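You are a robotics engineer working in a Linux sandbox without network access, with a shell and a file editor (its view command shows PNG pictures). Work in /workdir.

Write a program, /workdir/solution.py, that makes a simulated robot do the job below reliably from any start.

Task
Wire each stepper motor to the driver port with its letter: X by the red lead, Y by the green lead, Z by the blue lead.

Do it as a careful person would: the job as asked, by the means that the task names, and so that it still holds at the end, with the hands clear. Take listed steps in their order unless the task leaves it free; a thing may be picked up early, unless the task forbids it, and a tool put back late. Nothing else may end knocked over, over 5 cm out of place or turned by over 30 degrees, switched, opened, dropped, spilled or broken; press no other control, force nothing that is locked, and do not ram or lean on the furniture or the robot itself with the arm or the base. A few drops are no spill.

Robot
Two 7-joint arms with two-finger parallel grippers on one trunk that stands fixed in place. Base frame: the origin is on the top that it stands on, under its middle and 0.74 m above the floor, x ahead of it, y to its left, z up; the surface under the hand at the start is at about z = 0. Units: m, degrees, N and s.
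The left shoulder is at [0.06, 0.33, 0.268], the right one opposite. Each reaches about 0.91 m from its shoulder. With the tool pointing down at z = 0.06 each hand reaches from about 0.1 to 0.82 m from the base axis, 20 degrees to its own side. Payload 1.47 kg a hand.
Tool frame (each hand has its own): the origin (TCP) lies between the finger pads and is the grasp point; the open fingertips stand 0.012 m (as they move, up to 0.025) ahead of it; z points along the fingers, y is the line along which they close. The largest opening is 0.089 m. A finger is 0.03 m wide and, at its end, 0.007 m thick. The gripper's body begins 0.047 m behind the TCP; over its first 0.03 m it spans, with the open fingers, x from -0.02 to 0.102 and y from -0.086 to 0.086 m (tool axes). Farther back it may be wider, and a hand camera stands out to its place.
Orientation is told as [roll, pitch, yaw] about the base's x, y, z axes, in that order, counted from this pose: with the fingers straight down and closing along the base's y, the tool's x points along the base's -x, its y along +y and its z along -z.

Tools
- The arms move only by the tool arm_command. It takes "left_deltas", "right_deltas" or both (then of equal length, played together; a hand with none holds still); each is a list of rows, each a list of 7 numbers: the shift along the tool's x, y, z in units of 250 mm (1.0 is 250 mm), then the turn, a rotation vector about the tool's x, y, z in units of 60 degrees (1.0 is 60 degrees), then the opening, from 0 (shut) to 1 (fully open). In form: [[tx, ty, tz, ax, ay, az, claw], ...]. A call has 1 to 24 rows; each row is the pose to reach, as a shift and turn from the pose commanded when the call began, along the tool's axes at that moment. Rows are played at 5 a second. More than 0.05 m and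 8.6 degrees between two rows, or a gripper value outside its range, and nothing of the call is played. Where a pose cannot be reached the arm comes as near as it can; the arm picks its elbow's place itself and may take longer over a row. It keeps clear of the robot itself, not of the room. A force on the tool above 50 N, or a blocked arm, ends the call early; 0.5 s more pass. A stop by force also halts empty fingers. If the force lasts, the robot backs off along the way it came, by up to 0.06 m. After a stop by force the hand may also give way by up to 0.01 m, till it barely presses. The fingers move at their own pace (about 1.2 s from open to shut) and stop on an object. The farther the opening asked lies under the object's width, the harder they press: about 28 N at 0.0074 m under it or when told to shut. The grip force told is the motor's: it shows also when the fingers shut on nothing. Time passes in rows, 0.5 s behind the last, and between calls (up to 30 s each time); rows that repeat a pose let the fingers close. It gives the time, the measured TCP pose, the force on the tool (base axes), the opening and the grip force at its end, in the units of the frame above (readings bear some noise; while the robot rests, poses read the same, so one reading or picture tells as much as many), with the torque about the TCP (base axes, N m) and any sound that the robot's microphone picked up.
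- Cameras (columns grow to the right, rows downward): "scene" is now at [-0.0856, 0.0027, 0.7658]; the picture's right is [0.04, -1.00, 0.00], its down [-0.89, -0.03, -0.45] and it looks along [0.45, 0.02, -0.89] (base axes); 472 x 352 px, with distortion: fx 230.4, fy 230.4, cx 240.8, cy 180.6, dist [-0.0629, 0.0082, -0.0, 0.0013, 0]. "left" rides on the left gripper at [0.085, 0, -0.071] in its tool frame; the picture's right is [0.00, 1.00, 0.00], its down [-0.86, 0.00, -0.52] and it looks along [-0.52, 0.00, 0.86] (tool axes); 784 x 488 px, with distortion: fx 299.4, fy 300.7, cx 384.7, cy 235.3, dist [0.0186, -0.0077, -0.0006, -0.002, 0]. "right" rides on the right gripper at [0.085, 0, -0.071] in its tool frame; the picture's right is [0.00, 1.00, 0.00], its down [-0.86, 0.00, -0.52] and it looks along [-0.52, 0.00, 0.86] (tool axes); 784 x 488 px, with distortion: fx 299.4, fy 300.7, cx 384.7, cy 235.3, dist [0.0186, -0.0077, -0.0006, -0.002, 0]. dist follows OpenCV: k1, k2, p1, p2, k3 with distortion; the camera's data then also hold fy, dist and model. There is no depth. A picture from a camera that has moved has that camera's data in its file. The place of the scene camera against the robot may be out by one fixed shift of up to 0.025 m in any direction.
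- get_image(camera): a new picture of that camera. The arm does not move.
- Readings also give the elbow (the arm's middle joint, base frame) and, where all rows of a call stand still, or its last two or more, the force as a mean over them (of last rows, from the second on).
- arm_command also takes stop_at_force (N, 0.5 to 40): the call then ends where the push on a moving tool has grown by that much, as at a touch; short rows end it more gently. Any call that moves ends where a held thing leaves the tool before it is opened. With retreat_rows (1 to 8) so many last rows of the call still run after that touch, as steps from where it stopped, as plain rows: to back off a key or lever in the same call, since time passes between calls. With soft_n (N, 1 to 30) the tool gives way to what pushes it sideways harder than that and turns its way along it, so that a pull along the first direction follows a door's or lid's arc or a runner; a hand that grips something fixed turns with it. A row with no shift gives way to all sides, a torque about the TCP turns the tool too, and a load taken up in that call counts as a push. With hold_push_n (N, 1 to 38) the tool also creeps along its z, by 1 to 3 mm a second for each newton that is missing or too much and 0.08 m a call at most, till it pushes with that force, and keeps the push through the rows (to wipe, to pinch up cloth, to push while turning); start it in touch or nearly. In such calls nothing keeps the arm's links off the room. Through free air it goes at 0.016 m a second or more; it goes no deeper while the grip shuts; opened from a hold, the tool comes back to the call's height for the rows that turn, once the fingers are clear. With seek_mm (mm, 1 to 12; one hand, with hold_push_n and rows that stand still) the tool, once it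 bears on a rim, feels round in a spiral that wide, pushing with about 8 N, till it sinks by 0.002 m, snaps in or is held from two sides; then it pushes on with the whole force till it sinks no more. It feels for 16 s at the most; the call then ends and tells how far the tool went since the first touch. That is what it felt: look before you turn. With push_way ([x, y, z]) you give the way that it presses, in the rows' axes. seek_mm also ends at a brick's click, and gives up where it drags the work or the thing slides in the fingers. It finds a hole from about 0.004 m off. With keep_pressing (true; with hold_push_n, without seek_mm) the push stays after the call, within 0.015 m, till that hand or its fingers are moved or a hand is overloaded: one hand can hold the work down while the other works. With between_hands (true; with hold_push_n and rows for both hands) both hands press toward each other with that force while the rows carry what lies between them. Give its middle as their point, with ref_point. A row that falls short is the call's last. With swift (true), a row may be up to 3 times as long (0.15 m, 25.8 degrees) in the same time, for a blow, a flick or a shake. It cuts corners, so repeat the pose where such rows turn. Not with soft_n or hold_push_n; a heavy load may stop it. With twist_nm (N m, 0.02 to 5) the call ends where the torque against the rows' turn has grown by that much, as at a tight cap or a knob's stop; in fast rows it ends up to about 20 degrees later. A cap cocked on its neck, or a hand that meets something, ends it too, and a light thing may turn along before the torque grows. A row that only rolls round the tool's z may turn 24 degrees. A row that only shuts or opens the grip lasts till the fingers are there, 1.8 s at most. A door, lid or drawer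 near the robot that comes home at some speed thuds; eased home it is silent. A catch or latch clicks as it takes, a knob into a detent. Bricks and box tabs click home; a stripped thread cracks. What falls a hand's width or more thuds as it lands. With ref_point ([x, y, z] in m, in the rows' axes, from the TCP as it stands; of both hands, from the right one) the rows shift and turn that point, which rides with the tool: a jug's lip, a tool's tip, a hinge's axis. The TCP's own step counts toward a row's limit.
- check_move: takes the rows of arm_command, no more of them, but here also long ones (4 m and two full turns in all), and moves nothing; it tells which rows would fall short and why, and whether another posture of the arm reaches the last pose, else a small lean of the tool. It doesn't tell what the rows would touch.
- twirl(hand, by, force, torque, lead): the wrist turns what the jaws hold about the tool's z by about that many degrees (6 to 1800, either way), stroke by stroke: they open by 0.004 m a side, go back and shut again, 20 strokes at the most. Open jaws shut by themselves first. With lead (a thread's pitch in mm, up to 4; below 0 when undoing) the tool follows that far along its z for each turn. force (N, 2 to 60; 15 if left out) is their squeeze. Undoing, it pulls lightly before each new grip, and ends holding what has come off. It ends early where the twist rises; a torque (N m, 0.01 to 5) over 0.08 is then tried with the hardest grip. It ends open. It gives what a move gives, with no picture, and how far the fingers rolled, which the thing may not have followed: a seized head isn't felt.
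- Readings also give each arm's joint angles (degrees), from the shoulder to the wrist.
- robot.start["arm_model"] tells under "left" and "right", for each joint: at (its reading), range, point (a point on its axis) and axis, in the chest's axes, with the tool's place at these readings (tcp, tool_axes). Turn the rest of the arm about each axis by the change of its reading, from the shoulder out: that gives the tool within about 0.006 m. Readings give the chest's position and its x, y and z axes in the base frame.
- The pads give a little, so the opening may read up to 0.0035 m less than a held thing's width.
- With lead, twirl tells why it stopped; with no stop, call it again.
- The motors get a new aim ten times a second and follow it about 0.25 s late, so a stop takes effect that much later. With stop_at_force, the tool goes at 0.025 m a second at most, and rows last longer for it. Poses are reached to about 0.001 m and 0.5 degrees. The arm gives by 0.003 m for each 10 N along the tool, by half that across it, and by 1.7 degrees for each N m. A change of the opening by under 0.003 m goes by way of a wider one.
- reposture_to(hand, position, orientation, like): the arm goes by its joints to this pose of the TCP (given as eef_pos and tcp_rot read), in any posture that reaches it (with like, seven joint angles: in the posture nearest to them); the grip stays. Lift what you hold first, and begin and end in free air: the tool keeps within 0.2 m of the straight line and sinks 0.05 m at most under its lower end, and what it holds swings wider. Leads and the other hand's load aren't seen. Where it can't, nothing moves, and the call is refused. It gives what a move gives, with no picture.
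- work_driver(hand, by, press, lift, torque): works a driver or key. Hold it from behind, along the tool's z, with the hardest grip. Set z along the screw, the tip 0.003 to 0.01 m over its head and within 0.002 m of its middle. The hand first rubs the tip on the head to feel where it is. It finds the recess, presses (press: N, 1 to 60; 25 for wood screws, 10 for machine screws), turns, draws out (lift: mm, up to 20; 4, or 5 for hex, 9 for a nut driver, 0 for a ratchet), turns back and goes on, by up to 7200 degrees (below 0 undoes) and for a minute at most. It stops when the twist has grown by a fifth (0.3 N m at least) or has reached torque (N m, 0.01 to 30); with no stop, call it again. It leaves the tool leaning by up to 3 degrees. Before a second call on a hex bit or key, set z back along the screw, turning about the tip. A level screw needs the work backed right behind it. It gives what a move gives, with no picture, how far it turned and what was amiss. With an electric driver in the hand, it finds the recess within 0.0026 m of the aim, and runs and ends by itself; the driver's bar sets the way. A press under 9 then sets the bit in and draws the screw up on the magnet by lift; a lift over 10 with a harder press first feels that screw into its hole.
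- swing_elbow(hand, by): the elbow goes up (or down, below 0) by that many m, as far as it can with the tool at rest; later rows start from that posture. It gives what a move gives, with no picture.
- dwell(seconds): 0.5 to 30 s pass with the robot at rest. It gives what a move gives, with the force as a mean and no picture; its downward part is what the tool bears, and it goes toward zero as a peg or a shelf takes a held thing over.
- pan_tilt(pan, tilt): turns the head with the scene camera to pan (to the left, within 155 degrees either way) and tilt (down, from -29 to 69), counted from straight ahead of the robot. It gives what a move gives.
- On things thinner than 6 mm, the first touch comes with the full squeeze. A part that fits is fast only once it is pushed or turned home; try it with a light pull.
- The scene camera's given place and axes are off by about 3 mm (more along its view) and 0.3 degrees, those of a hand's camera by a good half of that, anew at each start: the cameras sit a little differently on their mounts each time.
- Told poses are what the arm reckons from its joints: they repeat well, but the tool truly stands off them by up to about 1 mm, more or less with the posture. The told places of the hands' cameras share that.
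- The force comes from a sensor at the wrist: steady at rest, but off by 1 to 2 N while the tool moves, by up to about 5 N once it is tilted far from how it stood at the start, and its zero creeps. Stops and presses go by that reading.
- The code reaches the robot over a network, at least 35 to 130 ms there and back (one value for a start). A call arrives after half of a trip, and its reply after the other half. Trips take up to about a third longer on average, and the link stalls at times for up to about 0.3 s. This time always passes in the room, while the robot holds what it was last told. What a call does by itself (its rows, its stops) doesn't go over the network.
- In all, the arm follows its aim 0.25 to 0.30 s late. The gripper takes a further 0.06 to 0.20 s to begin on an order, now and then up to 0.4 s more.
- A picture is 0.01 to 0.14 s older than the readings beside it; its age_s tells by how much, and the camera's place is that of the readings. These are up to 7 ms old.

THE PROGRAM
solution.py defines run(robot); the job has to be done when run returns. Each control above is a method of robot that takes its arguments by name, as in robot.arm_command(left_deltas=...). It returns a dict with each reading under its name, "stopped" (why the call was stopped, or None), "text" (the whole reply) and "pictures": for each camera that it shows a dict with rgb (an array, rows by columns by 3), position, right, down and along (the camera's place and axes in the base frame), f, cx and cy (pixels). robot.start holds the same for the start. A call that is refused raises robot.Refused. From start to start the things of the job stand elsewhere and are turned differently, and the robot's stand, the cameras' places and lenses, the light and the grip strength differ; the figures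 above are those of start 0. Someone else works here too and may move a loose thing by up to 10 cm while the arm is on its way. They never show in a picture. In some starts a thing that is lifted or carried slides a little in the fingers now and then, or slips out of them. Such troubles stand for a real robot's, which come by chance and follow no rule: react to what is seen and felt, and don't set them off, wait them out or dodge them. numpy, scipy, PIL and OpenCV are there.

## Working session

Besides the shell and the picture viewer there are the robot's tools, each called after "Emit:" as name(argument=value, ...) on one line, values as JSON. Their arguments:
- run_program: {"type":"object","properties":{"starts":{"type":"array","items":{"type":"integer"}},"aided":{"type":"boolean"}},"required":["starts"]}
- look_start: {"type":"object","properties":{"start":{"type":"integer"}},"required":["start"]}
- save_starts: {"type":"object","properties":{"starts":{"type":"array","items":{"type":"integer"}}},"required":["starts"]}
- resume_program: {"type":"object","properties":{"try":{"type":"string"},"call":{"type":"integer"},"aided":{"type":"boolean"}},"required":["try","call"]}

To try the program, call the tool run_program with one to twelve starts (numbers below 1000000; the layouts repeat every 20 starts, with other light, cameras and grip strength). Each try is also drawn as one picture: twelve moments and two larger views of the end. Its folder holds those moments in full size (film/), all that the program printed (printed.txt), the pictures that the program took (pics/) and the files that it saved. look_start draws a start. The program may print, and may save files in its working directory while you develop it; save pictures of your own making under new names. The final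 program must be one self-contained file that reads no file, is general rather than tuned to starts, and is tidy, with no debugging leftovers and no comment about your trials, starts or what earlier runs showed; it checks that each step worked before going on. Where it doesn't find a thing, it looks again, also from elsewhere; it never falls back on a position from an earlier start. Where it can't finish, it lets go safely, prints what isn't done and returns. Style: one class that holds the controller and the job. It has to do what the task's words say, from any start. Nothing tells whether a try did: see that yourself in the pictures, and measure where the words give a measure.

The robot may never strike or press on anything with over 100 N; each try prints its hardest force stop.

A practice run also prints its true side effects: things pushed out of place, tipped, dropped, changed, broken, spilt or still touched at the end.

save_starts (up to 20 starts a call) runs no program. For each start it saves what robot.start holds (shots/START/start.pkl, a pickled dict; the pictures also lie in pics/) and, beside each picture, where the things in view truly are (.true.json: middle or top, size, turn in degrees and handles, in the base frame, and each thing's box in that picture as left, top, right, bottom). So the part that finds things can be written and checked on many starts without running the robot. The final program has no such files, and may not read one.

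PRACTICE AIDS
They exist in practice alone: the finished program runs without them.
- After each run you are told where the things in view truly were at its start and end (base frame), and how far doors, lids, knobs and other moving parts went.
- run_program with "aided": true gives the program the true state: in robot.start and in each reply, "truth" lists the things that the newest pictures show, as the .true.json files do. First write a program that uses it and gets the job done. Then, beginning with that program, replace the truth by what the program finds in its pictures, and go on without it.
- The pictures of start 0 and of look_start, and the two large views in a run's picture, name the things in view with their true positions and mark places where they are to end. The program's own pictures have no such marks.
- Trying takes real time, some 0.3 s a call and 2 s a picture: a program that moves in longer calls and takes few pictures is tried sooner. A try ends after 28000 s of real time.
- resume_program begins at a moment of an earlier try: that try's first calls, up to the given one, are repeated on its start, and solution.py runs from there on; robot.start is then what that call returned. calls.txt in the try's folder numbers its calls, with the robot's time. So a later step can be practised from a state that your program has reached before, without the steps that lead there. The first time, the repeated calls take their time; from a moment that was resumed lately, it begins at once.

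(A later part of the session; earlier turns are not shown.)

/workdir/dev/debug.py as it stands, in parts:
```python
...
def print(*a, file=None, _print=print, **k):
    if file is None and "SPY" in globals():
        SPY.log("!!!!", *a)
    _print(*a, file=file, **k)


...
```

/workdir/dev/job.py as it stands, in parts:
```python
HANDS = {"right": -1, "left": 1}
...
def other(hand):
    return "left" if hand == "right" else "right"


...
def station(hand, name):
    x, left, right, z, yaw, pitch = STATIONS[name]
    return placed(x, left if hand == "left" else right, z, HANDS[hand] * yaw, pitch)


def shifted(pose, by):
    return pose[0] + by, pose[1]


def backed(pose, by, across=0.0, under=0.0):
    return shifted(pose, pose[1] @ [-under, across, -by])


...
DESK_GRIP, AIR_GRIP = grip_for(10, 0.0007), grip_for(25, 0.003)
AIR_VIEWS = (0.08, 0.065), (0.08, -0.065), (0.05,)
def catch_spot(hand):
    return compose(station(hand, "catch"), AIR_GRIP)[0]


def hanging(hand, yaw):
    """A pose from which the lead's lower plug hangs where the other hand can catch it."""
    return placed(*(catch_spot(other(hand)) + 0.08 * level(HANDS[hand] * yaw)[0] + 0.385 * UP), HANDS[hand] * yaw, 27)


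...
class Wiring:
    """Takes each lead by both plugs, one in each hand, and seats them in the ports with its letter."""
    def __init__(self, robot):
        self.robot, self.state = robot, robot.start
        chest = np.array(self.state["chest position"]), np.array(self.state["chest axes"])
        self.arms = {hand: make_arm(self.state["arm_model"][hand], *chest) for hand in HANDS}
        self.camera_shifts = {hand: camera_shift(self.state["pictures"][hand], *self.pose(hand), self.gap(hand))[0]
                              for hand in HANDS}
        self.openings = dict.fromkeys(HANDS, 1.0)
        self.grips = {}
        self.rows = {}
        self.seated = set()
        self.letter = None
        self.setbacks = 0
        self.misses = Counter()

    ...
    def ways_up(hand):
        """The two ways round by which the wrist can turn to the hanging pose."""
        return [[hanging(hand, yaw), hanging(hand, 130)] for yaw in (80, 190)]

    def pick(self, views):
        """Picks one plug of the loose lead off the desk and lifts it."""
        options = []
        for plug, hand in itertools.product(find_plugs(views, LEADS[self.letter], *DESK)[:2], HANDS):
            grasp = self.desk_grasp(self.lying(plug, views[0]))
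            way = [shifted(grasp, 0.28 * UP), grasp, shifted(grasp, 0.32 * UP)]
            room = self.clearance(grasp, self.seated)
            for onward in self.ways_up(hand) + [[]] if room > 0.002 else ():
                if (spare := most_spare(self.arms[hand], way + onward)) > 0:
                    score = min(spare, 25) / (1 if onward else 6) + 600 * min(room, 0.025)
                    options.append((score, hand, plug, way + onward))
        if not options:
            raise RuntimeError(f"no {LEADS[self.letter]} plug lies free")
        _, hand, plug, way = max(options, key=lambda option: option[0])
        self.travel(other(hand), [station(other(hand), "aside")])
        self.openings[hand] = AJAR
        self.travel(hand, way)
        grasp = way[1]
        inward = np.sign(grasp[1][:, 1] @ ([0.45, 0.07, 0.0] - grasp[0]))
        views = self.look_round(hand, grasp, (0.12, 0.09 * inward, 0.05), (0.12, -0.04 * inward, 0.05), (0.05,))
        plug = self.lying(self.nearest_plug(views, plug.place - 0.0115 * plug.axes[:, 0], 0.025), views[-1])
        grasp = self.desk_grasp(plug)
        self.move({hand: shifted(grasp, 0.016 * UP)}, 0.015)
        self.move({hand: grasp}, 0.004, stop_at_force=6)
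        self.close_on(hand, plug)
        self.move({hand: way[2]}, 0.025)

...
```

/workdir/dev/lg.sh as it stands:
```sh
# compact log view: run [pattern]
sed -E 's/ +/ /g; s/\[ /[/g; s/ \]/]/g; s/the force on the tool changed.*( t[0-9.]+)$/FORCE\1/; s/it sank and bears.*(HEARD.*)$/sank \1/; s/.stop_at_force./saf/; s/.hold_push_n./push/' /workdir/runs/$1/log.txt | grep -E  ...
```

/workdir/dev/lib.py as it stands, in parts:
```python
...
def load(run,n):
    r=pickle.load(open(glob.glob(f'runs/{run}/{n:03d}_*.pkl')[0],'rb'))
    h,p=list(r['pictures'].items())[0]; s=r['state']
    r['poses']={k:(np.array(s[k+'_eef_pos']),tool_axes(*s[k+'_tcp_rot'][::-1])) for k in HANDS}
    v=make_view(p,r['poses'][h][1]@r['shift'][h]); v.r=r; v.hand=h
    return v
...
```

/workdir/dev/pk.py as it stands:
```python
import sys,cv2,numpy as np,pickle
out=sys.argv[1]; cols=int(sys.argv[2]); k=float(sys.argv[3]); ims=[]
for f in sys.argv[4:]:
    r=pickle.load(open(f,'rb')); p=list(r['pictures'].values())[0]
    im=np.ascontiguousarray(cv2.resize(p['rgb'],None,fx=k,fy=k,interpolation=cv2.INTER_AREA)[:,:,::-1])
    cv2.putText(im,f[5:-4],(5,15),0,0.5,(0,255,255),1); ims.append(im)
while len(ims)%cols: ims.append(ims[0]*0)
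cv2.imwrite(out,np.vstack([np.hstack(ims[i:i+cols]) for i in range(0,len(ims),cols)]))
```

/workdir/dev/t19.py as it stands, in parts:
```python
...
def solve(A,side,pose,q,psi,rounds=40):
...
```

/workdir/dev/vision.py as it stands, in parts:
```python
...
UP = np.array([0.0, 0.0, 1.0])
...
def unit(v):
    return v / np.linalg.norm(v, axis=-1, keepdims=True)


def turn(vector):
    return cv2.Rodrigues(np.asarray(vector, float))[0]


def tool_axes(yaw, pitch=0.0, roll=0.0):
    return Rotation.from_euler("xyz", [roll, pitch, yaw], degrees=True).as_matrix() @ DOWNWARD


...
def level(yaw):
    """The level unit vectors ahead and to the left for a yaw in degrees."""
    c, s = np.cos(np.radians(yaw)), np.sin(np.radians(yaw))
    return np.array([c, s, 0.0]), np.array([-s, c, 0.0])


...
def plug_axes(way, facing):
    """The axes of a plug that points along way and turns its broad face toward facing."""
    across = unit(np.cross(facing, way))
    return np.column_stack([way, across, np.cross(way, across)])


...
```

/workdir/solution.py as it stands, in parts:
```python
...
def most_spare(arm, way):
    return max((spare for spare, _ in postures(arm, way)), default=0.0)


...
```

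View /workdir/view/a.png

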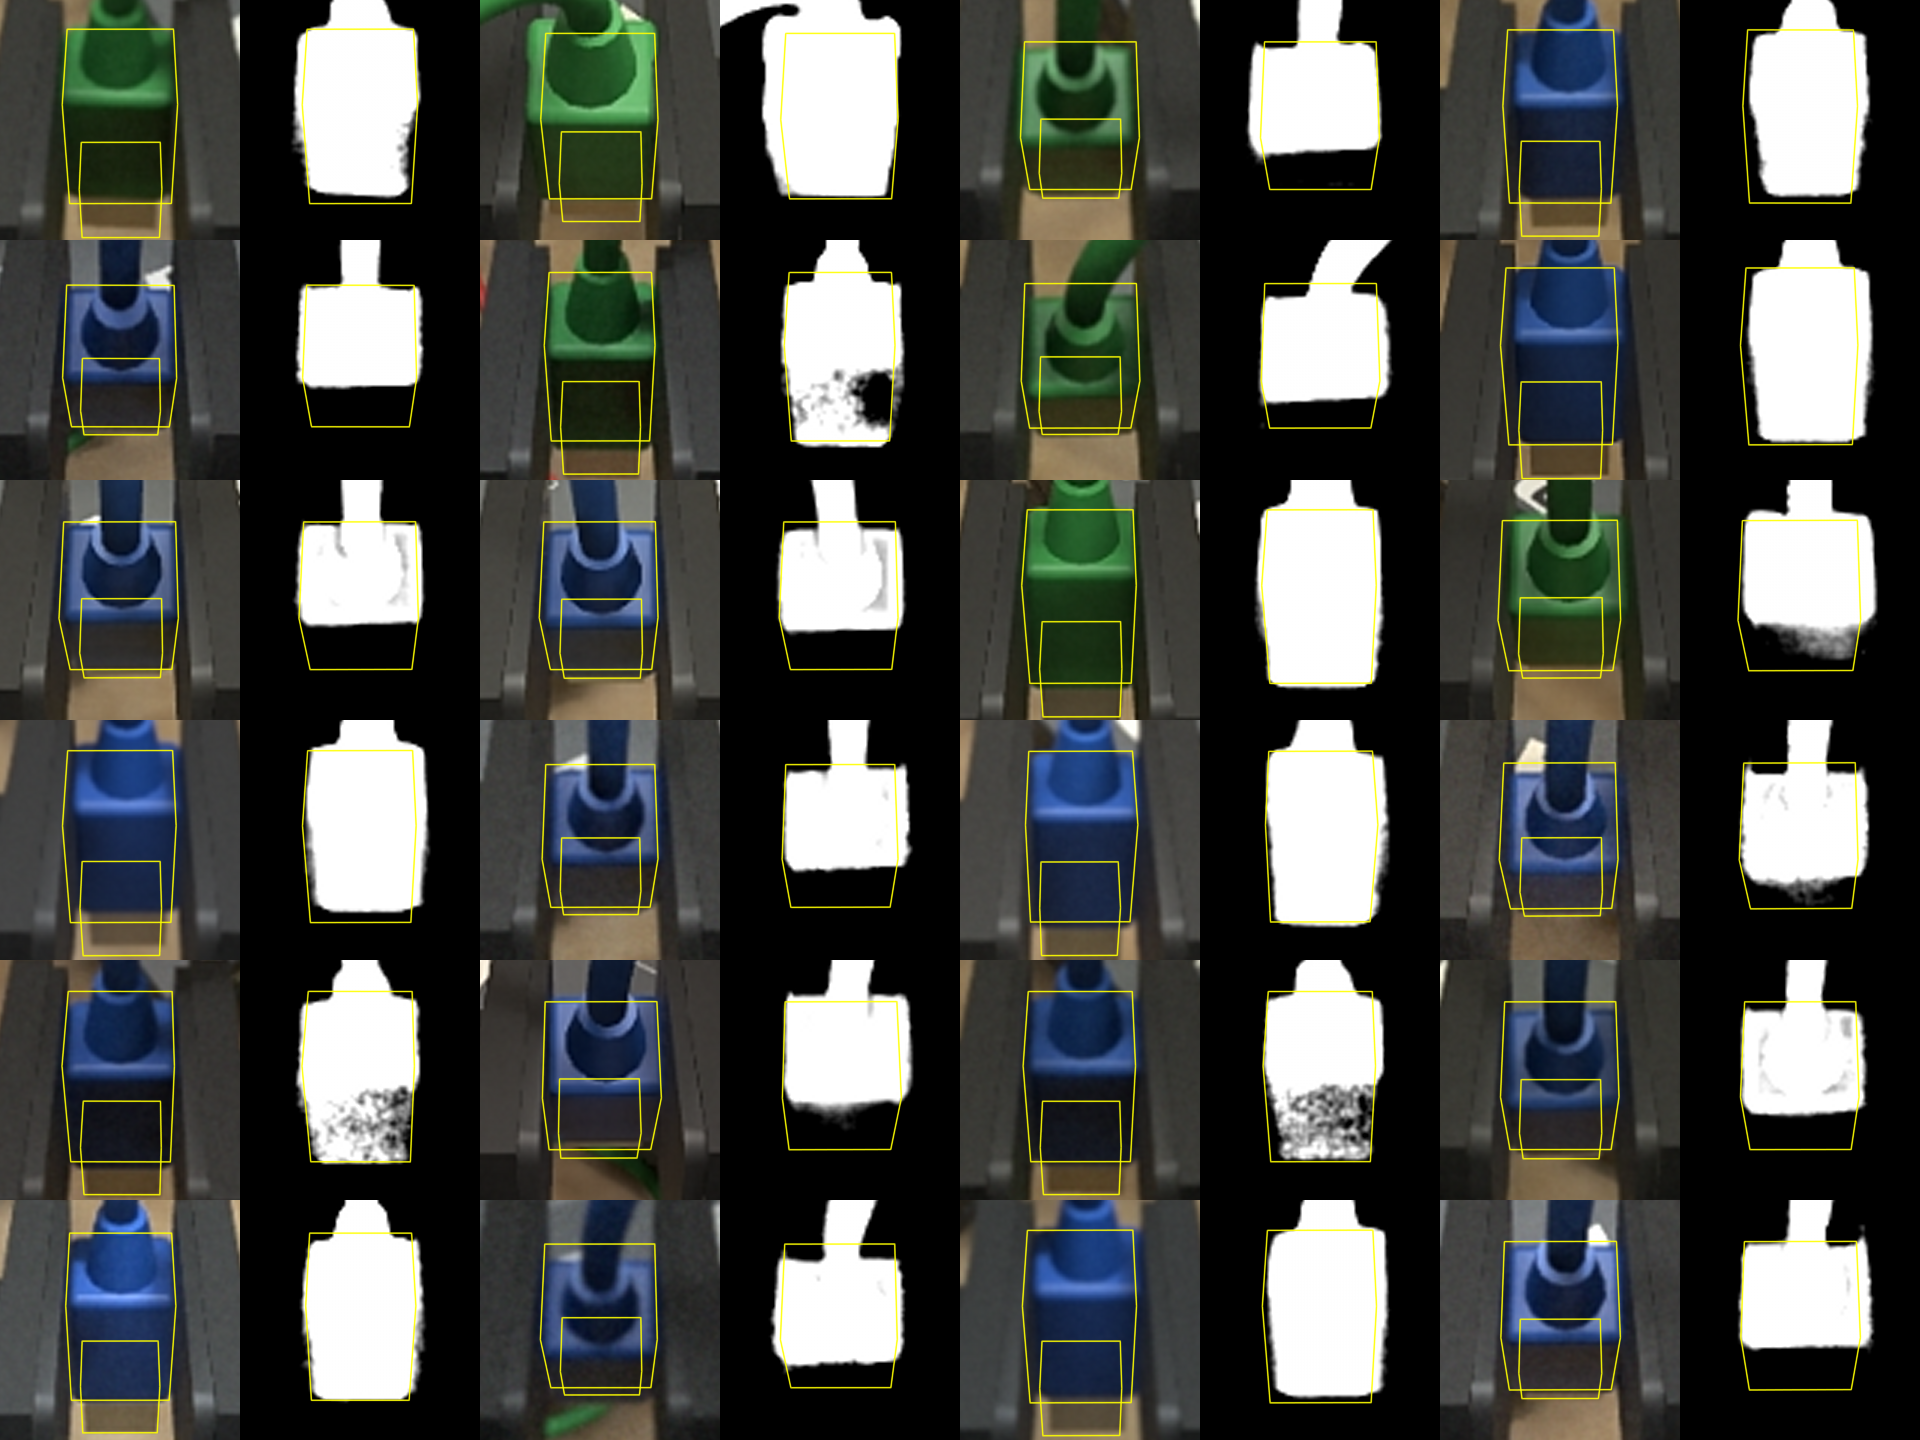

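```bash
cd /workdir; cp dev/arm.py dev/arm_v2.py; cp dev/job.py dev/job_v2.py; cat > dev/arm.py <<'EOF'


# Degrees by which an elbow is kept outward from its highest place: clear of the cords and of things on the desk.
SWIVEL = 45


def between(start, end, step=0.04, angle=8.0, least=1):
    """Evenly spaced poses on the straight way from one pose to another, without the first."""
    spin = cv2.Rodrigues(start[1].T @ end[1])[0][:, 0]
    count = max(least, math.ceil(np.linalg.norm(end[0] - start[0]) / step), math.ceil(np.degrees(np.linalg.norm(spin)) / angle))
    return [(start[0] + (end[0] - start[0]) * k / count, start[1] @ turn(spin * k / count)) for k in range(1, count + 1)]


def make_arm(model, side, chest, chest_axes):
    return SimpleNamespace(side=side, at=np.array(model["at"]), limits=np.array(model["range"]).T,
                           points=chest + np.array(model["point"]) @ chest_axes, axes=unit(np.array(model["axis"]) @ chest_axes),
                           tcp=chest + np.array(model["tcp"]) @ chest_axes, tool=(np.array(model["tool_axes"]) @ chest_axes).T)


def arm_frames(arm, joints):
    """The tool's place and axes, and a point and the direction of each joint's axis."""
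    spin, shift, points, axes = np.eye(3), np.zeros(3), [], []
    for point, axis, change in zip(arm.points, arm.axes, np.radians(joints - arm.at)):
        points.append(spin @ point + shift)
        axes.append(spin @ axis)
        spin = spin @ turn(axis * change)
        shift = points[-1] - spin @ point
    return spin @ arm.tcp + shift, spin @ arm.tool, np.array(points), np.array(axes)


def elbow_swivel(arm, points):
    """The elbow's angle about the line from shoulder to wrist, and the way in which it moves as that grows."""
    line, elbow = unit(points[5] - points[0]), points[3] - points[0]
    outward = unit(np.cross(UP, line)) * arm.side
    return np.degrees(np.arctan2(elbow @ outward, elbow @ np.cross(line, outward) * arm.side)), np.cross(elbow, line) * arm.side


def solve_arm(arm, pose, joints, swivel=SWIVEL, rounds=8):
    """Joint angles near the given ones that bring the tool to the pose and the elbow to that swivel, or None."""
    for _ in range(rounds):
        place, tool, points, axes = arm_frames(arm, joints)
        angle, swing = elbow_swivel(arm, points)
        error = np.concatenate([pose[0] - place, 0.3 * cv2.Rodrigues(pose[1] @ tool.T)[0][:, 0],
                                [np.radians(swivel - angle) * np.linalg.norm(swing)]])
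        if np.linalg.norm(error) < 0.002:
            return joints
        jacobian = np.vstack([np.cross(axes, place - points).T, 0.3 * axes.T,
                              np.cross(axes, points[3] - points) @ unit(swing) * (np.arange(7) < 3)])
        change = jacobian.T @ np.linalg.solve(jacobian @ jacobian.T + 1e-4 * np.eye(7), error)
        joints = joints + np.degrees(change) * min(1.0, 0.4 / np.abs(change).max())
    return None


def posture(arm, pose, swivel=SWIVEL):
    """The joint angles in which the arm works at that pose, or None."""
    offset = pose[0] - arm.points[0]
    bearing = np.degrees(np.arctan2(offset[1], offset[0])) * arm.axes[0, 2]
    joints = solve_arm(arm, pose, np.array([bearing - 70, 45, 70, 110, 0, 80, 0]), swivel, 40)
    return None if joints is None else (joints + 180) % 360 - 180


def comfort(arm, joints):
    """Degrees to spare before a joint's end, an upright upper arm, a stretched arm or a straight wrist."""
    return min(*(joints - arm.limits[0]), *(arm.limits[1] - joints), joints[1], joints[3] - 30, joints[5] - 10)


def follow(arm, joints, way):
    """The least that the arm has to spare as it goes along the way from these joint angles."""
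    spare = math.inf
    for pose in [way[0]] + [pose for leg in itertools.pairwise(way) for pose in between(*leg, 0.07, 20.0)]:
        joints = joints if joints is None else solve_arm(arm, pose, joints)
        if joints is None or (spare := min(spare, comfort(arm, joints))) <= 0:
            return 0.0
    return spare


def spare_along(arm, way):
    return follow(arm, posture(arm, way[0]), way)
EOF
python3 - <<'EOF'
s=open('/workdir/dev/job.py').read()
s=s.replace('make_arm(self.state["arm_model"][hand], *chest) for hand in HANDS}','make_arm(self.state["arm_model"][hand], side, *chest) for hand, side in HANDS.items()}')
s=s.replace('most_spare(','spare_along(')
open('/workdir/dev/job.py','w').write(s)
EOF
cat > dev/t11.py <<'EOF'
exec(open('dev/lib.py').read())
from types import SimpleNamespace as N
np.set_printoptions(precision=0)
W=Wiring(N(start=pickle.load(open('shots/0/start.pkl','rb'))))
for h,s in HANDS.items():
    A=W.arms[h]
    for names in (['lookout'],['aside'],['lookout','aside'],['aside','watch','catch','pair'],['pair','wide','pair','lookout']):
        print(h,names,round(spare_along(A,[station(h,n) for n in names])))
    way=[hanging(h,130),hanging(h,90),station(h,'wide'),station(h,'pair')]
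    print('down',spare_along(A,way))
    print('holder',[(y,round(spare_along(A,[hanging(h,130),hanging(h,(130+y)/2),hanging(h,y)]))) for y in range(30,241,15)])
    out=[]
    for yaw in range(0,131,15):
        g=station(h,'catch')[0],tool_axes(yaw*s,65)
        out.append((yaw,round(spare_along(A,[station(h,'watch')]+[backed(g,*o) for o in AIR_VIEWS]+[g,station(h,'pair')]))))
    print('taker',out)
t0=time.time()
for st in range(20):
    T=json.load(open(f'shots/{st}/pics/000_scene.true.json'))['things']; out=[]
    for col in ('red','green','blue'):
        for t in [t for t in T if t['name']==col+' plug'][:1]:
            hd=(t['yaw']+270)%360-180; g=(np.array(t['centre'])-.017*level(hd)[0]+UP*.021,tool_axes(hd,-10)); o=''
            for h in HANDS:
                way=[shifted(g,.28*UP),g,shifted(g,.32*UP)]
                o+=f' {h[0]}'+'/'.join(f'{spare_along(W.arms[h],way+on):2.0f}' for on in W.ways_up(h)+[[]])
            out.append(f"{col[0]}{hd:4.0f} {g[0][:2]*100}{o}")
    print(st,' | '.join(out))
print(time.time()-t0)
EOF
python3 dev/t11.py
```

```text
right ['lookout'] 38
right ['aside'] 37
right ['lookout', 'aside'] 36
right ['aside', 'watch', 'catch', 'pair'] 37
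right ['pair', 'wide', 'pair', 'lookout'] 37
down 19.637098893961934
holder [(30, 0), (45, 11), (60, 20), (75, 20), (90, 20), (105, 20), (120, 20), (135, 19), (150, 19), (165, 20), (180, 20), (195, 20), (210, 20), (225, 18), (240, 0)]
taker [(0, 0), (15, 0), (30, 29), (45, 46), (60, 37), (75, 19), (90, 3), (105, 0), (120, 0)]
left ['lookout'] 37
left ['aside'] 35
left ['lookout', 'aside'] 34
left ['aside', 'watch', 'catch', 'pair'] 35
left ['pair', 'wide', 'pair', 'lookout'] 37
down 19.55597757420145
holder [(30, 0), (45, 12), (60, 20), (75, 20), (90, 20), (105, 20), (120, 20), (135, 19), (150, 19), (165, 20), (180, 19), (195, 20), (210, 20), (225, 18), (240, 0)]
taker [(0, 0), (15, 0), (30, 30), (45, 46), (60, 37), (75, 19), (90, 3), (105, 0), (120, 0)]
0 r  29 [ 37. -24.] r10/ 0/10 l 0/ 0/ 0 | g -86 [34. -3.] r20/20/35 l 0/ 0/ 0 | b -11 [37. 36.] r 0/ 0/ 0 l 4/ 0/ 4
1 r -14 [ 41. -22.] r20/20/31 l15/ 0/15 | g -70 [36. -8.] r20/20/36 l 4/ 0/ 4 | b -28 [37. 38.] r 0/ 0/ 0 l 0/ 0/ 0
2 r -27 [ 29. -19.] r15/15/15 l20/ 0/36 | g -96 [42.  8.] r20/20/32 l 0/19/19 | b -20 [42. 31.] r 0/ 0/ 0 l 5/ 0/ 5
3 r -18 [37. -9.] r20/20/37 l20/ 0/35 | g -74 [45. -0.] r20/20/35 l 0/ 0/ 0 | b -28 [44. 32.] r 0/ 0/ 0 l 0/ 0/ 0
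4 r -36 [ 31. -19.] r19/19/19 l20/ 0/36 | g -70 [45.  1.] r20/20/35 l 0/ 0/ 0 | b  26 [36. 29.] r 0/ 0/ 0 l18/18/18
5 r  13 [ 34. -16.] r20/ 0/21 l20/20/36 | g -57 [43. -6.] r20/20/34 l 9/ 0/ 9 | b  32 [35. 25.] r20/ 0/22 l20/20/20
6 r  -1 [ 29. -18.] r12/ 0/12 l20/ 0/36 | g-115 [44. -5.] r20/20/34 l20/20/35 | b   2 [40. 27.] r 0/ 0/ 0 l20/ 0/25
7 r -12 [ 41. -14.] r20/20/38 l20/ 0/37 | g -58 [42. -2.] r20/20/34 l 7/ 0/ 7 | b  23 [38. 33.] r 0/ 0/ 0 l20/20/22
8 r  33 [ 34. -12.] r20/ 0/26 l20/20/35 | g-115 [47.  9.] r 0/ 0/ 0 l20/20/35 | b  -3 [40. 31.] r 0/ 0/ 0 l20/ 0/24
9 r -12 [ 29. -23.] r 9/ 9/ 9 l20/ 0/34 | g-112 [47. -2.] r20/20/36 l20/20/35 | b  23 [42. 31.] r 0/ 0/ 0 l20/20/29
10 r -24 [ 41. -19.] r20/20/34 l20/ 0/35 | g -65 [45.  9.] r20/20/27 l 0/ 0/ 0 | b  32 [35. 33.] r 0/ 0/ 0 l15/15/15
11 r  15 [ 42. -13.] r20/ 0/36 l20/20/38 | g -87 [44. -2.] r20/20/35 l 0/ 4/ 4 | b  10 [35. 25.] r15/ 0/15 l18/18/18
12 r   6 [ 33. -16.] r20/ 0/21 l20/ 0/36 | g -87 [44.  7.] r20/20/32 l 0/10/10 | b -22 [44. 28.] r 0/ 0/ 0 l 7/ 0/ 7
13 r   8 [ 30. -15.] r18/ 0/18 l20/ 0/35 | g-101 [42. -2.] r20/20/34 l18/18/18 | b -19 [44. 27.] r 0/ 0/ 0 l14/ 0/14
14 r  37 [ 35. -23.] r 3/ 0/ 3 l 0/ 0/ 0 | g -59 [37. -5.] r20/20/35 l14/ 0/14 | b  21 [40. 29.] r 0/ 0/ 0 l20/20/25
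15 r -17 [ 34. -16.] r20/20/25 l20/ 0/36 | g-105 [34. -9.] r20/20/36 l 9/ 9/ 9 | b  20 [37. 32.] r 0/ 0/ 0 l19/19/19
16 r -31 [ 38. -22.] r20/20/28 l20/ 0/29 | g-125 [ 41. -12.] r20/20/34 l20/20/37 | b  18 [35. 34.] r 0/ 0/ 0 l15/15/15
17 r   6 [ 33. -11.] r20/ 0/28 l20/ 0/35 | g -56 [43.  4.] r20/20/35 l 3/ 0/ 3 | b  31 [38. 29.] r 0/ 0/ 0 l20/20/23
18 r  26 [ 38. -11.] r20/ 0/33 l20/20/35 | g -67 [42.  6.] r20/20/36 l 0/ 0/ 0 | b  13 [36. 28.] r 0/ 0/ 0 l18/18/18
19 r  19 [ 42. -14.] r20/ 0/33 l20/20/35 | g -73 [38. -5.] r20/20/35 l 0/ 0/ 0 | b  16 [41. 37.] r 0/ 0/ 0 l20/19/27
5.089234113693237
```

```bash
cd /workdir; for s in 108 109; do sh dev/lg.sh 018_start$s '.' 200 | grep -B19 -m1 'not where it was expected' ; done;  for s in 102 108; do sh dev/lg.sh 018_start$s '.' 200 | grep -B5 -m1 'label is not' ; done
```

```text
 find_plugs [417.6 259.9 5.7] a[99.9 -5. -0.4] w[5. 99.8 3.4] m0.020
24 pick l [395.1 261.8 43.6] [0 -10 -3] F[-0.2 0.3 0.1] g32.0 j[-89 63 91 155 -86 62 -115] t23.4
26 pick l [394.8 260.4 28.2] [0 -10 -3] F[-0.5 -0.1 0.1] g32.0 j[-87 63 88 155 -90 61 -112] {saf: 6} t24.9
27 pick>close_on>set_fingers l [395. 260.6 28.2] [0 -10 -3] F[-0.4 0.3 -0.1] g15.1 j[-87 63 88 155 -90 61 -112] t26.6
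29 pick l [393.7 260.4 348.8] [0 -10 0] F[-0.5 0. -0.5] g15.1 j[-91 60 138 127 -44 96 -125] t29.9
32 catch>travel r [380.2 -450.2 380.5] [0 10 -50] F[0.2 0.1 -0.1] g31.7 j[14 -21 -29 108 -4 98 -143] t31.5
34 catch>hang>travel reposture_to REFUSED it found no way there; nothing moved
35 catch>hang>travel reposture_to REFUSED it found no way there; nothing moved
36 catch>hang>travel reposture_to l [399.6 115. 531.4] [0 27 80] F[1.1 -0.5 -0.1] g15.1 j[-77 31 126 84 -3 97 -52] t34.2
38 catch>hang l [333.6 96.9 530.] [0 27 130] F[-0.4 0. -0.4] g15.1 j[-107 38 161 106 -13 82 3] t36.3
41 catch>travel r [460.2 -179.7 280.7] [0 65 -56] F[-0.4 -0.1 0.8] g31.7 j[20 19 -30 101 52 113 -139] t39.0
43 catch r [509.4 -46.7 230.8] [1 65 -55] F[-0.5 -0.6 0.6] g31.7 j[25 31 -21 92 63 102 -133] t40.9
44 catch PIC 6 right
 true [([0.356, 0.022, 0.169], -173.0, 11)]
46 catch r [410. -113.5 229.3] [0 65 -56] F[-0.4 0. 0.6] g31.7 j[27 12 -26 118 54 98 -141] t42.6
47 catch PIC 7 right
 true [([0.364, 0.014, 0.168], -171.0, 9)]
 find_plugs 
 find_plugs 
!!!! Setback: the blue plug is not where it was expected.
20 pick l [434.4 264.4 70.6] [0 -10 23] F[0.1 0. -0.3] g32.3 j[-81 64 95 146 -81 71 -90] t18.4
21 pick PIC 5 left
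 find_plugs [462.6 275.5 6.2] a[92.1 38.8 0.8] w[-38.8 92.1 2.6] m0.030
23 pick l [442.1 267.1 43.2] [0 -10 23] F[0. 0.1 -0.5] g32.3 j[-79 64 89 145 -86 68 -89] t20.6
25 pick l [442.3 266.5 28.5] [0 -10 23] F[0.2 0.1 -0.3] g32.3 j[-77 65 86 145 -89 67 -88] {saf: 6} t22.0
26 pick>close_on>set_fingers l [442.3 266.5 28.7] [0 -10 23] F[-0.1 0.1 0.3] g15.3 j[-77 65 86 145 -89 67 -88] t23.6
28 pick l [441.6 266.7 341.5] [0 -10 23] F[0.1 -0.3 -0.4] g15.3 j[-82 56 130 119 -50 98 -103] t26.8
31 catch>travel r [380.5 -449.6 379.9] [0 10 -50] F[-0.1 -0.2 -0.6] g31.6 j[31 -26 -41 108 -10 98 -136] t28.2
34 catch>hang>travel l [400. 113.3 530.4] [0 27 80] F[0.1 -0.2 -0.5] g15.3 j[-73 34 125 84 -7 97 -48] t30.7
36 catch>hang l [334.4 98. 529.8] [0 27 130] F[0.1 0.3 -0.4] g15.3 j[-102 39 159 106 -16 83 5] t32.8
39 catch>travel r [459.2 -180.2 280.7] [0 65 -56] F[-0.6 -0.4 -3.7] g31.6 j[33 22 -46 101 55 117 -142] t35.3
41 catch r [509.5 -45.6 230.4] [0 65 -56] F[-0.6 -0.3 -3.7] g31.6 j[37 35 -37 91 70 108 -135] t37.1
42 catch PIC 6 right
 true [([0.328, 0.014, 0.169], -175.0, 15)]
44 catch r [409.5 -114. 228.9] [0 65 -56] F[-0.7 -0.4 -3.9] g31.6 j[44 15 -44 118 57 102 -143] t39.0
45 catch PIC 7 right
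 true [([0.331, 0.044, 0.169], -178.0, 17)]
 find_plugs 
 find_plugs 
!!!! Setback: the blue plug is not where it was expected.
 find_row XYZE [319.4 79.7 34.5] yaw 3.0 s0.97
106 insert r [200.5 101.8 123.5] [0 65 -3] F[0.5 -0.3 1.5] g3.2 j[62 36 -17 99 52 101 -151] t97.5
107 insert PIC 18 right
 held left true-believed(tool mm) [0.7 0.1 -0.1] tilt 17 believed 14.6
 find_label [8.2 -2.4 0.] s0.32 X0.10 Y0.02 Z0.14
!!!! Setback: the motor's Z label is not where it was.
89 insert r [198.1 -51.9 121.8] [-1 65 -2] F[0.7 0.1 0.4] g14.8 j[47 20 -11 124 36 96 -161] t81.9
90 insert PIC 15 right
 held left true-believed(tool mm) [-0.3 -0.7 -0.4] tilt 19 believed 14.8
 held right true-believed(tool mm) [-0.1 -0.4 -0.1] tilt 1 believed 0.3
 find_label [3.1 0.6 0.] s0.92 X0.69 Y0.93 Z0.65
!!!! Setback: the motor's Z label is not where it was.
```

```bash
cd /workdir; sh dev/lg.sh 018_start102 '.' 220 | grep -B20 -m1 'label is not' | grep -v PIC; sh dev/lg.sh 018_start108 '.' 200 | grep -E 'find_row|label|insert PIC'| head -24; python3 dev/pk.py view/a.png 2 1 runs/018_start108/01[34]_*.pkl runs/018_start102/01[68]_*.pkl
```

```text
93 catch r [404.6 24.1 184.5] [20 64 -36] F[0.6 -0.3 1.2] g31.8 j[48 20 -30 117 71 87 -148] t84.9
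94 catch>close_on>set_fingers r [404.6 24.1 184.4] [20 64 -36] F[0.7 -0.3 0.9] g14.7 j[48 20 -30 117 71 87 -148] t86.3
96 catch r [393. 24.7 173.] [0 65 -56] F[0.6 -0.4 1.] g14.7 j[48 21 -30 117 70 87 -140] | l [385.9 116.8 500.9] [0 27 90] F[0. 0.4 -0.3] g15.0 j[78 -30 -38 99 1 87 -49] t87.5
98 catch r [400.4 -60.1 190.3] [0 70 -45] F[0.6 0.2 1.3] g14.7 j[39 27 -32 109 60 108 -148] | l [399.6 239.4 399.5] [0 45 65] F[-0.1 0. 0.4] g15.0 j[85 -50 -62 109 1 92 -83] t89.7
100 catch l [401.8 139.4 190.7] [-2 70 44] F[-0.4 -0.7 1.] g15.0 j[116 -68 -98 115 -2 80 -104] t92.3
102 insert>approach r [375.9 83. 149.6] [0 65 -25] F[0.5 -0.4 1.1] g14.7 j[46 43 -22 84 60 106 -143] | l [375.4 273.1 150.4] [0 65 40] F[-0.5 -0.9 1.2] g15.0 j[104 -66 -101 114 -11 96 -114] t94.4
 held left true-believed(tool mm) [0.6 0. -0.] tilt 17 believed 14.5
 held right true-believed(tool mm) [1. -0.1 1.] tilt 0 believed 0.2
 held left true-believed(tool mm) [0.6 0. -0.] tilt 17 believed 14.5
 held right true-believed(tool mm) [1. -0.1 1.] tilt 0 believed 0.2
 find_row YZX [211.6 101.7 38.5] yaw -2.9 s0.97
 find_row YZX [212.3 102.9 38.5] yaw -3.0 s0.96
 find_row None
 find_row XYZE [319.4 79.7 34.5] yaw 3.0 s0.97
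106 insert r [200.5 101.8 123.5] [0 65 -3] F[0.5 -0.3 1.5] g3.2 j[62 36 -17 99 52 101 -151] t97.5
 held left true-believed(tool mm) [0.7 0.1 -0.1] tilt 17 believed 14.6
 find_label [8.2 -2.4 0.] s0.32 X0.10 Y0.02 Z0.14
!!!! Setback: the motor's Z label is not where it was.
 find_row YZX [213.9 73.3 38.5] yaw -1.9 s0.96
 find_row YZX [213.4 73.4 38.5] yaw -2.2 s0.93
 find_row XYZE [312.5 64.5 34.5] yaw 0.1 s0.95
 find_row XYZE [311.6 65.4 34.5] yaw -0.2 s0.93
 find_row YZX [213.2 73.6 38.5] yaw -1.9 s0.77
 find_row ZYX [212.1 73.2 38.5] yaw -2.2 s0.79
 find_row None
 find_row XYZE [310.6 66.3 34.5] yaw -0.2 s0.95
90 insert PIC 15 right
 find_label [3.1 0.6 0.] s0.92 X0.69 Y0.93 Z0.65
!!!! Setback: the motor's Z label is not where it was.
 find_row YZX [213.2 74.9 38.5] yaw -1.8 s0.96
 find_row YZX [212.5 73.3 38.5] yaw -2.2 s0.94
 find_row XYZE [312.7 65.6 34.5] yaw 0.1 s0.80
 find_row None
99 insert PIC 18 right
 find_label [1.2 -1.6 0.] s0.35 X0.21 Y0.23 Z0.34
!!!! Setback: the motor's Z label is not where it was.
 find_row YZX [213.5 73.6 38.5] yaw -1.9 s0.97
 find_row YZX [211.8 73.2 38.5] yaw -2.2 s0.92
 find_row None
 find_row XYZE [310.4 66.3 34.5] yaw -0.2 s0.95
155 insert PIC 26 right
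 find_label [0.9 0.1 0.] s0.91 X0.64 Y0.66 Z0.89
```

View /workdir/view/a.png

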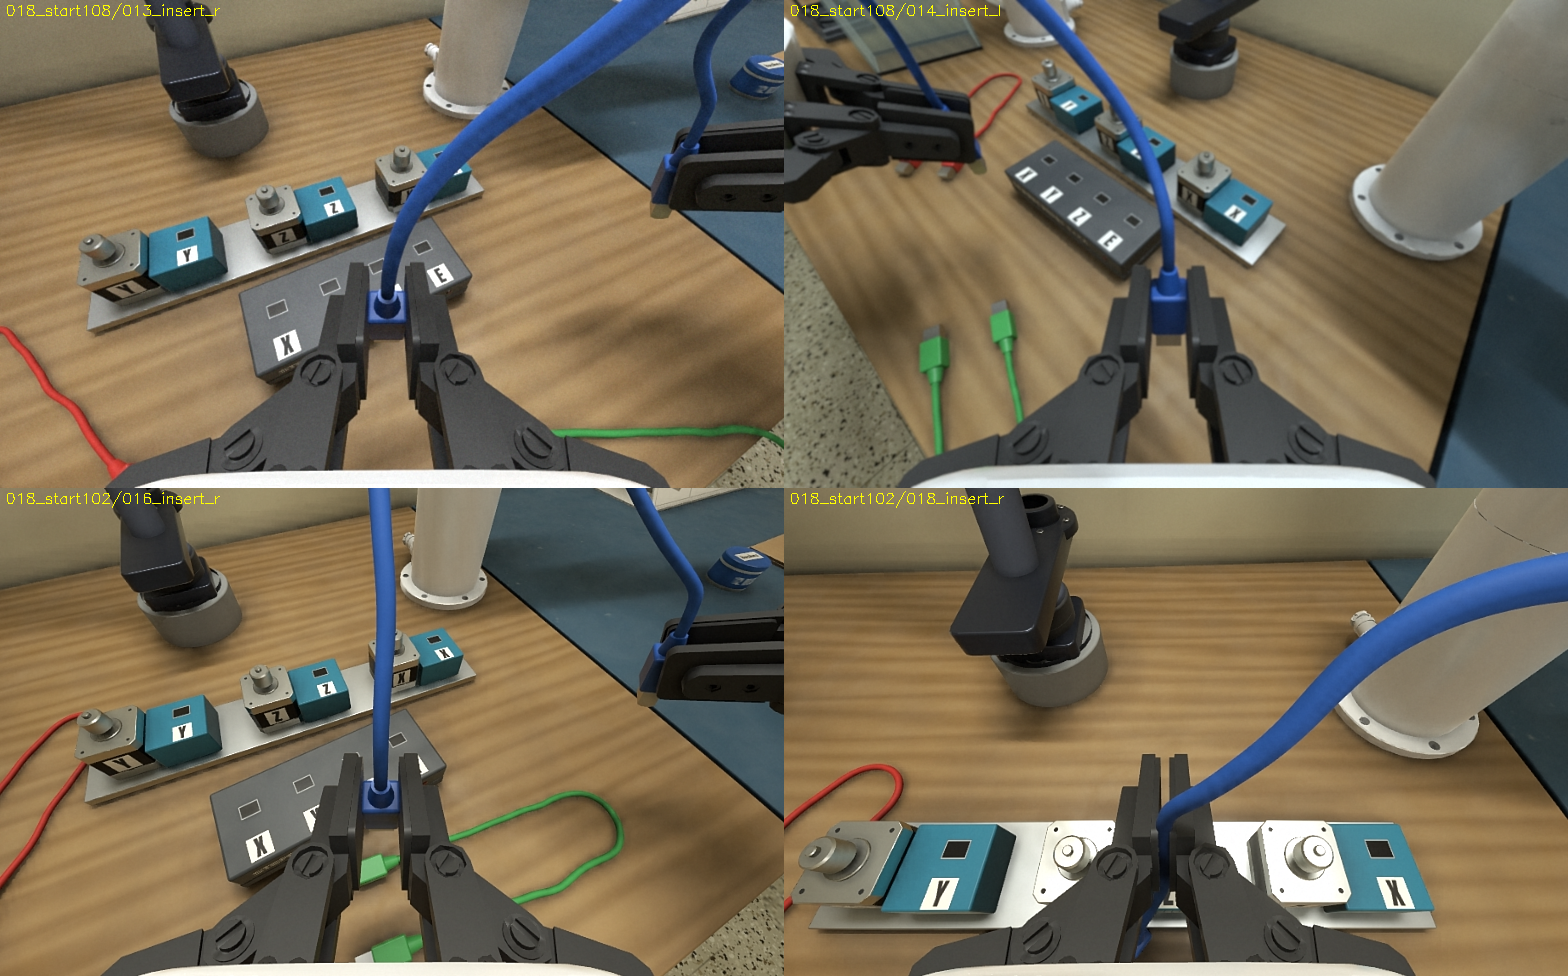

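```bash
cd /workdir; cat > dev/t22.py <<'EOF'
exec(open('dev/lib.py').read())
from types import SimpleNamespace as N
np.set_printoptions(precision=0)
W=Wiring(N(start=pickle.load(open('shots/0/start.pkl','rb'))))
def hang(hand,yaw,grip,pitch):
    axes = tool_axes(HANDS[hand]*yaw, pitch)
    out = -axes @ grip[1][:, 0]
    bend = np.arccos(-out[2])
    sag = axes @ grip[0] + 0.034*out + 0.045*(1-np.cos(bend))*unit(out*[1,1,0]) - (0.045*(np.sin(bend)-bend) + 0.40)*UP
    return catch_spot(other(hand)) - sag, axes
def dg(s):
    way=np.array([s,0,0.]); return np.array([0,0,0.0218])+0.0115*way, plug_axes(way,np.cross(way,[0,1,0]))
for h in ('left',):
  A=W.arms[h]
  for name,g,ps in (('normal',dg(-1),(0,10,27)),('rev',dg(1),(10,27,45,60)),('air',AIR_GRIP,(0,10,27))):
    for p in ps:
        print(name,p,hang(h,130,g,p)[0]*1000,[(y,round(spare_along(A,[hang(h,130,g,p),hang(h,(130+y)/2,g,p),hang(h,y,g,p)]))) for y in range(0,301,20)])
EOF
python3 dev/t22.py
```

```text
normal 0 [342.  88. 542.] [(0, 0), (20, 0), (40, 8), (60, 20), (80, 23), (100, 23), (120, 24), (140, 24), (160, 23), (180, 23), (200, 23), (220, 18), (240, 3), (260, 0), (280, 0), (300, 0)]
normal 10 [335.  97. 529.] [(0, 0), (20, 0), (40, 7), (60, 25), (80, 25), (100, 28), (120, 31), (140, 31), (160, 30), (180, 27), (200, 25), (220, 23), (240, 0), (260, 0), (280, 0), (300, 0)]
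normal 27 [324. 109. 503.] [(0, 0), (20, 0), (40, 14), (60, 17), (80, 17), (100, 17), (120, 17), (140, 17), (160, 17), (180, 17), (200, 17), (220, 17), (240, 0), (260, 0), (280, 0), (300, 0)]
rev 10 [421.  -6. 553.] [(0, 8), (20, 10), (40, 12), (60, 13), (80, 13), (100, 13), (120, 13), (140, 13), (160, 13), (180, 12), (200, 11), (220, 11), (240, 9), (260, 7), (280, 4), (300, 0)]
rev 27 [408.  10. 566.] [(0, 0), (20, 0), (40, 9), (60, 25), (80, 25), (100, 27), (120, 28), (140, 28), (160, 27), (180, 25), (200, 24), (220, 20), (240, 0), (260, 0), (280, 0), (300, 0)]
rev 45 [394.  26. 574.] [(0, 0), (20, 0), (40, 17), (60, 27), (80, 28), (100, 28), (120, 28), (140, 27), (160, 27), (180, 27), (200, 27), (220, 26), (240, 0), (260, 0), (280, 0), (300, 0)]
rev 60 [384.  37. 575.] [(0, 0), (20, 0), (40, 22), (60, 22), (80, 22), (100, 22), (120, 22), (140, 21), (160, 20), (180, 21), (200, 20), (220, 20), (240, 15), (260, 0), (280, 0), (300, 0)]
air 0 [337.  94. 506.] [(0, 8), (20, 19), (40, 25), (60, 25), (80, 26), (100, 27), (120, 28), (140, 28), (160, 28), (180, 27), (200, 26), (220, 25), (240, 25), (260, 17), (280, 5), (300, 0)]
air 10 [331. 101. 492.] [(0, 0), (20, 7), (40, 27), (60, 27), (80, 29), (100, 31), (120, 31), (140, 30), (160, 31), (180, 31), (200, 28), (220, 26), (240, 23), (260, 0), (280, 0), (300, 0)]
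air 27 [324. 109. 465.] [(0, 0), (20, 0), (40, 18), (60, 18), (80, 18), (100, 18), (120, 18), (140, 17), (160, 18), (180, 18), (200, 18), (220, 18), (240, 18), (260, 0), (280, 0), (300, 0)]
```

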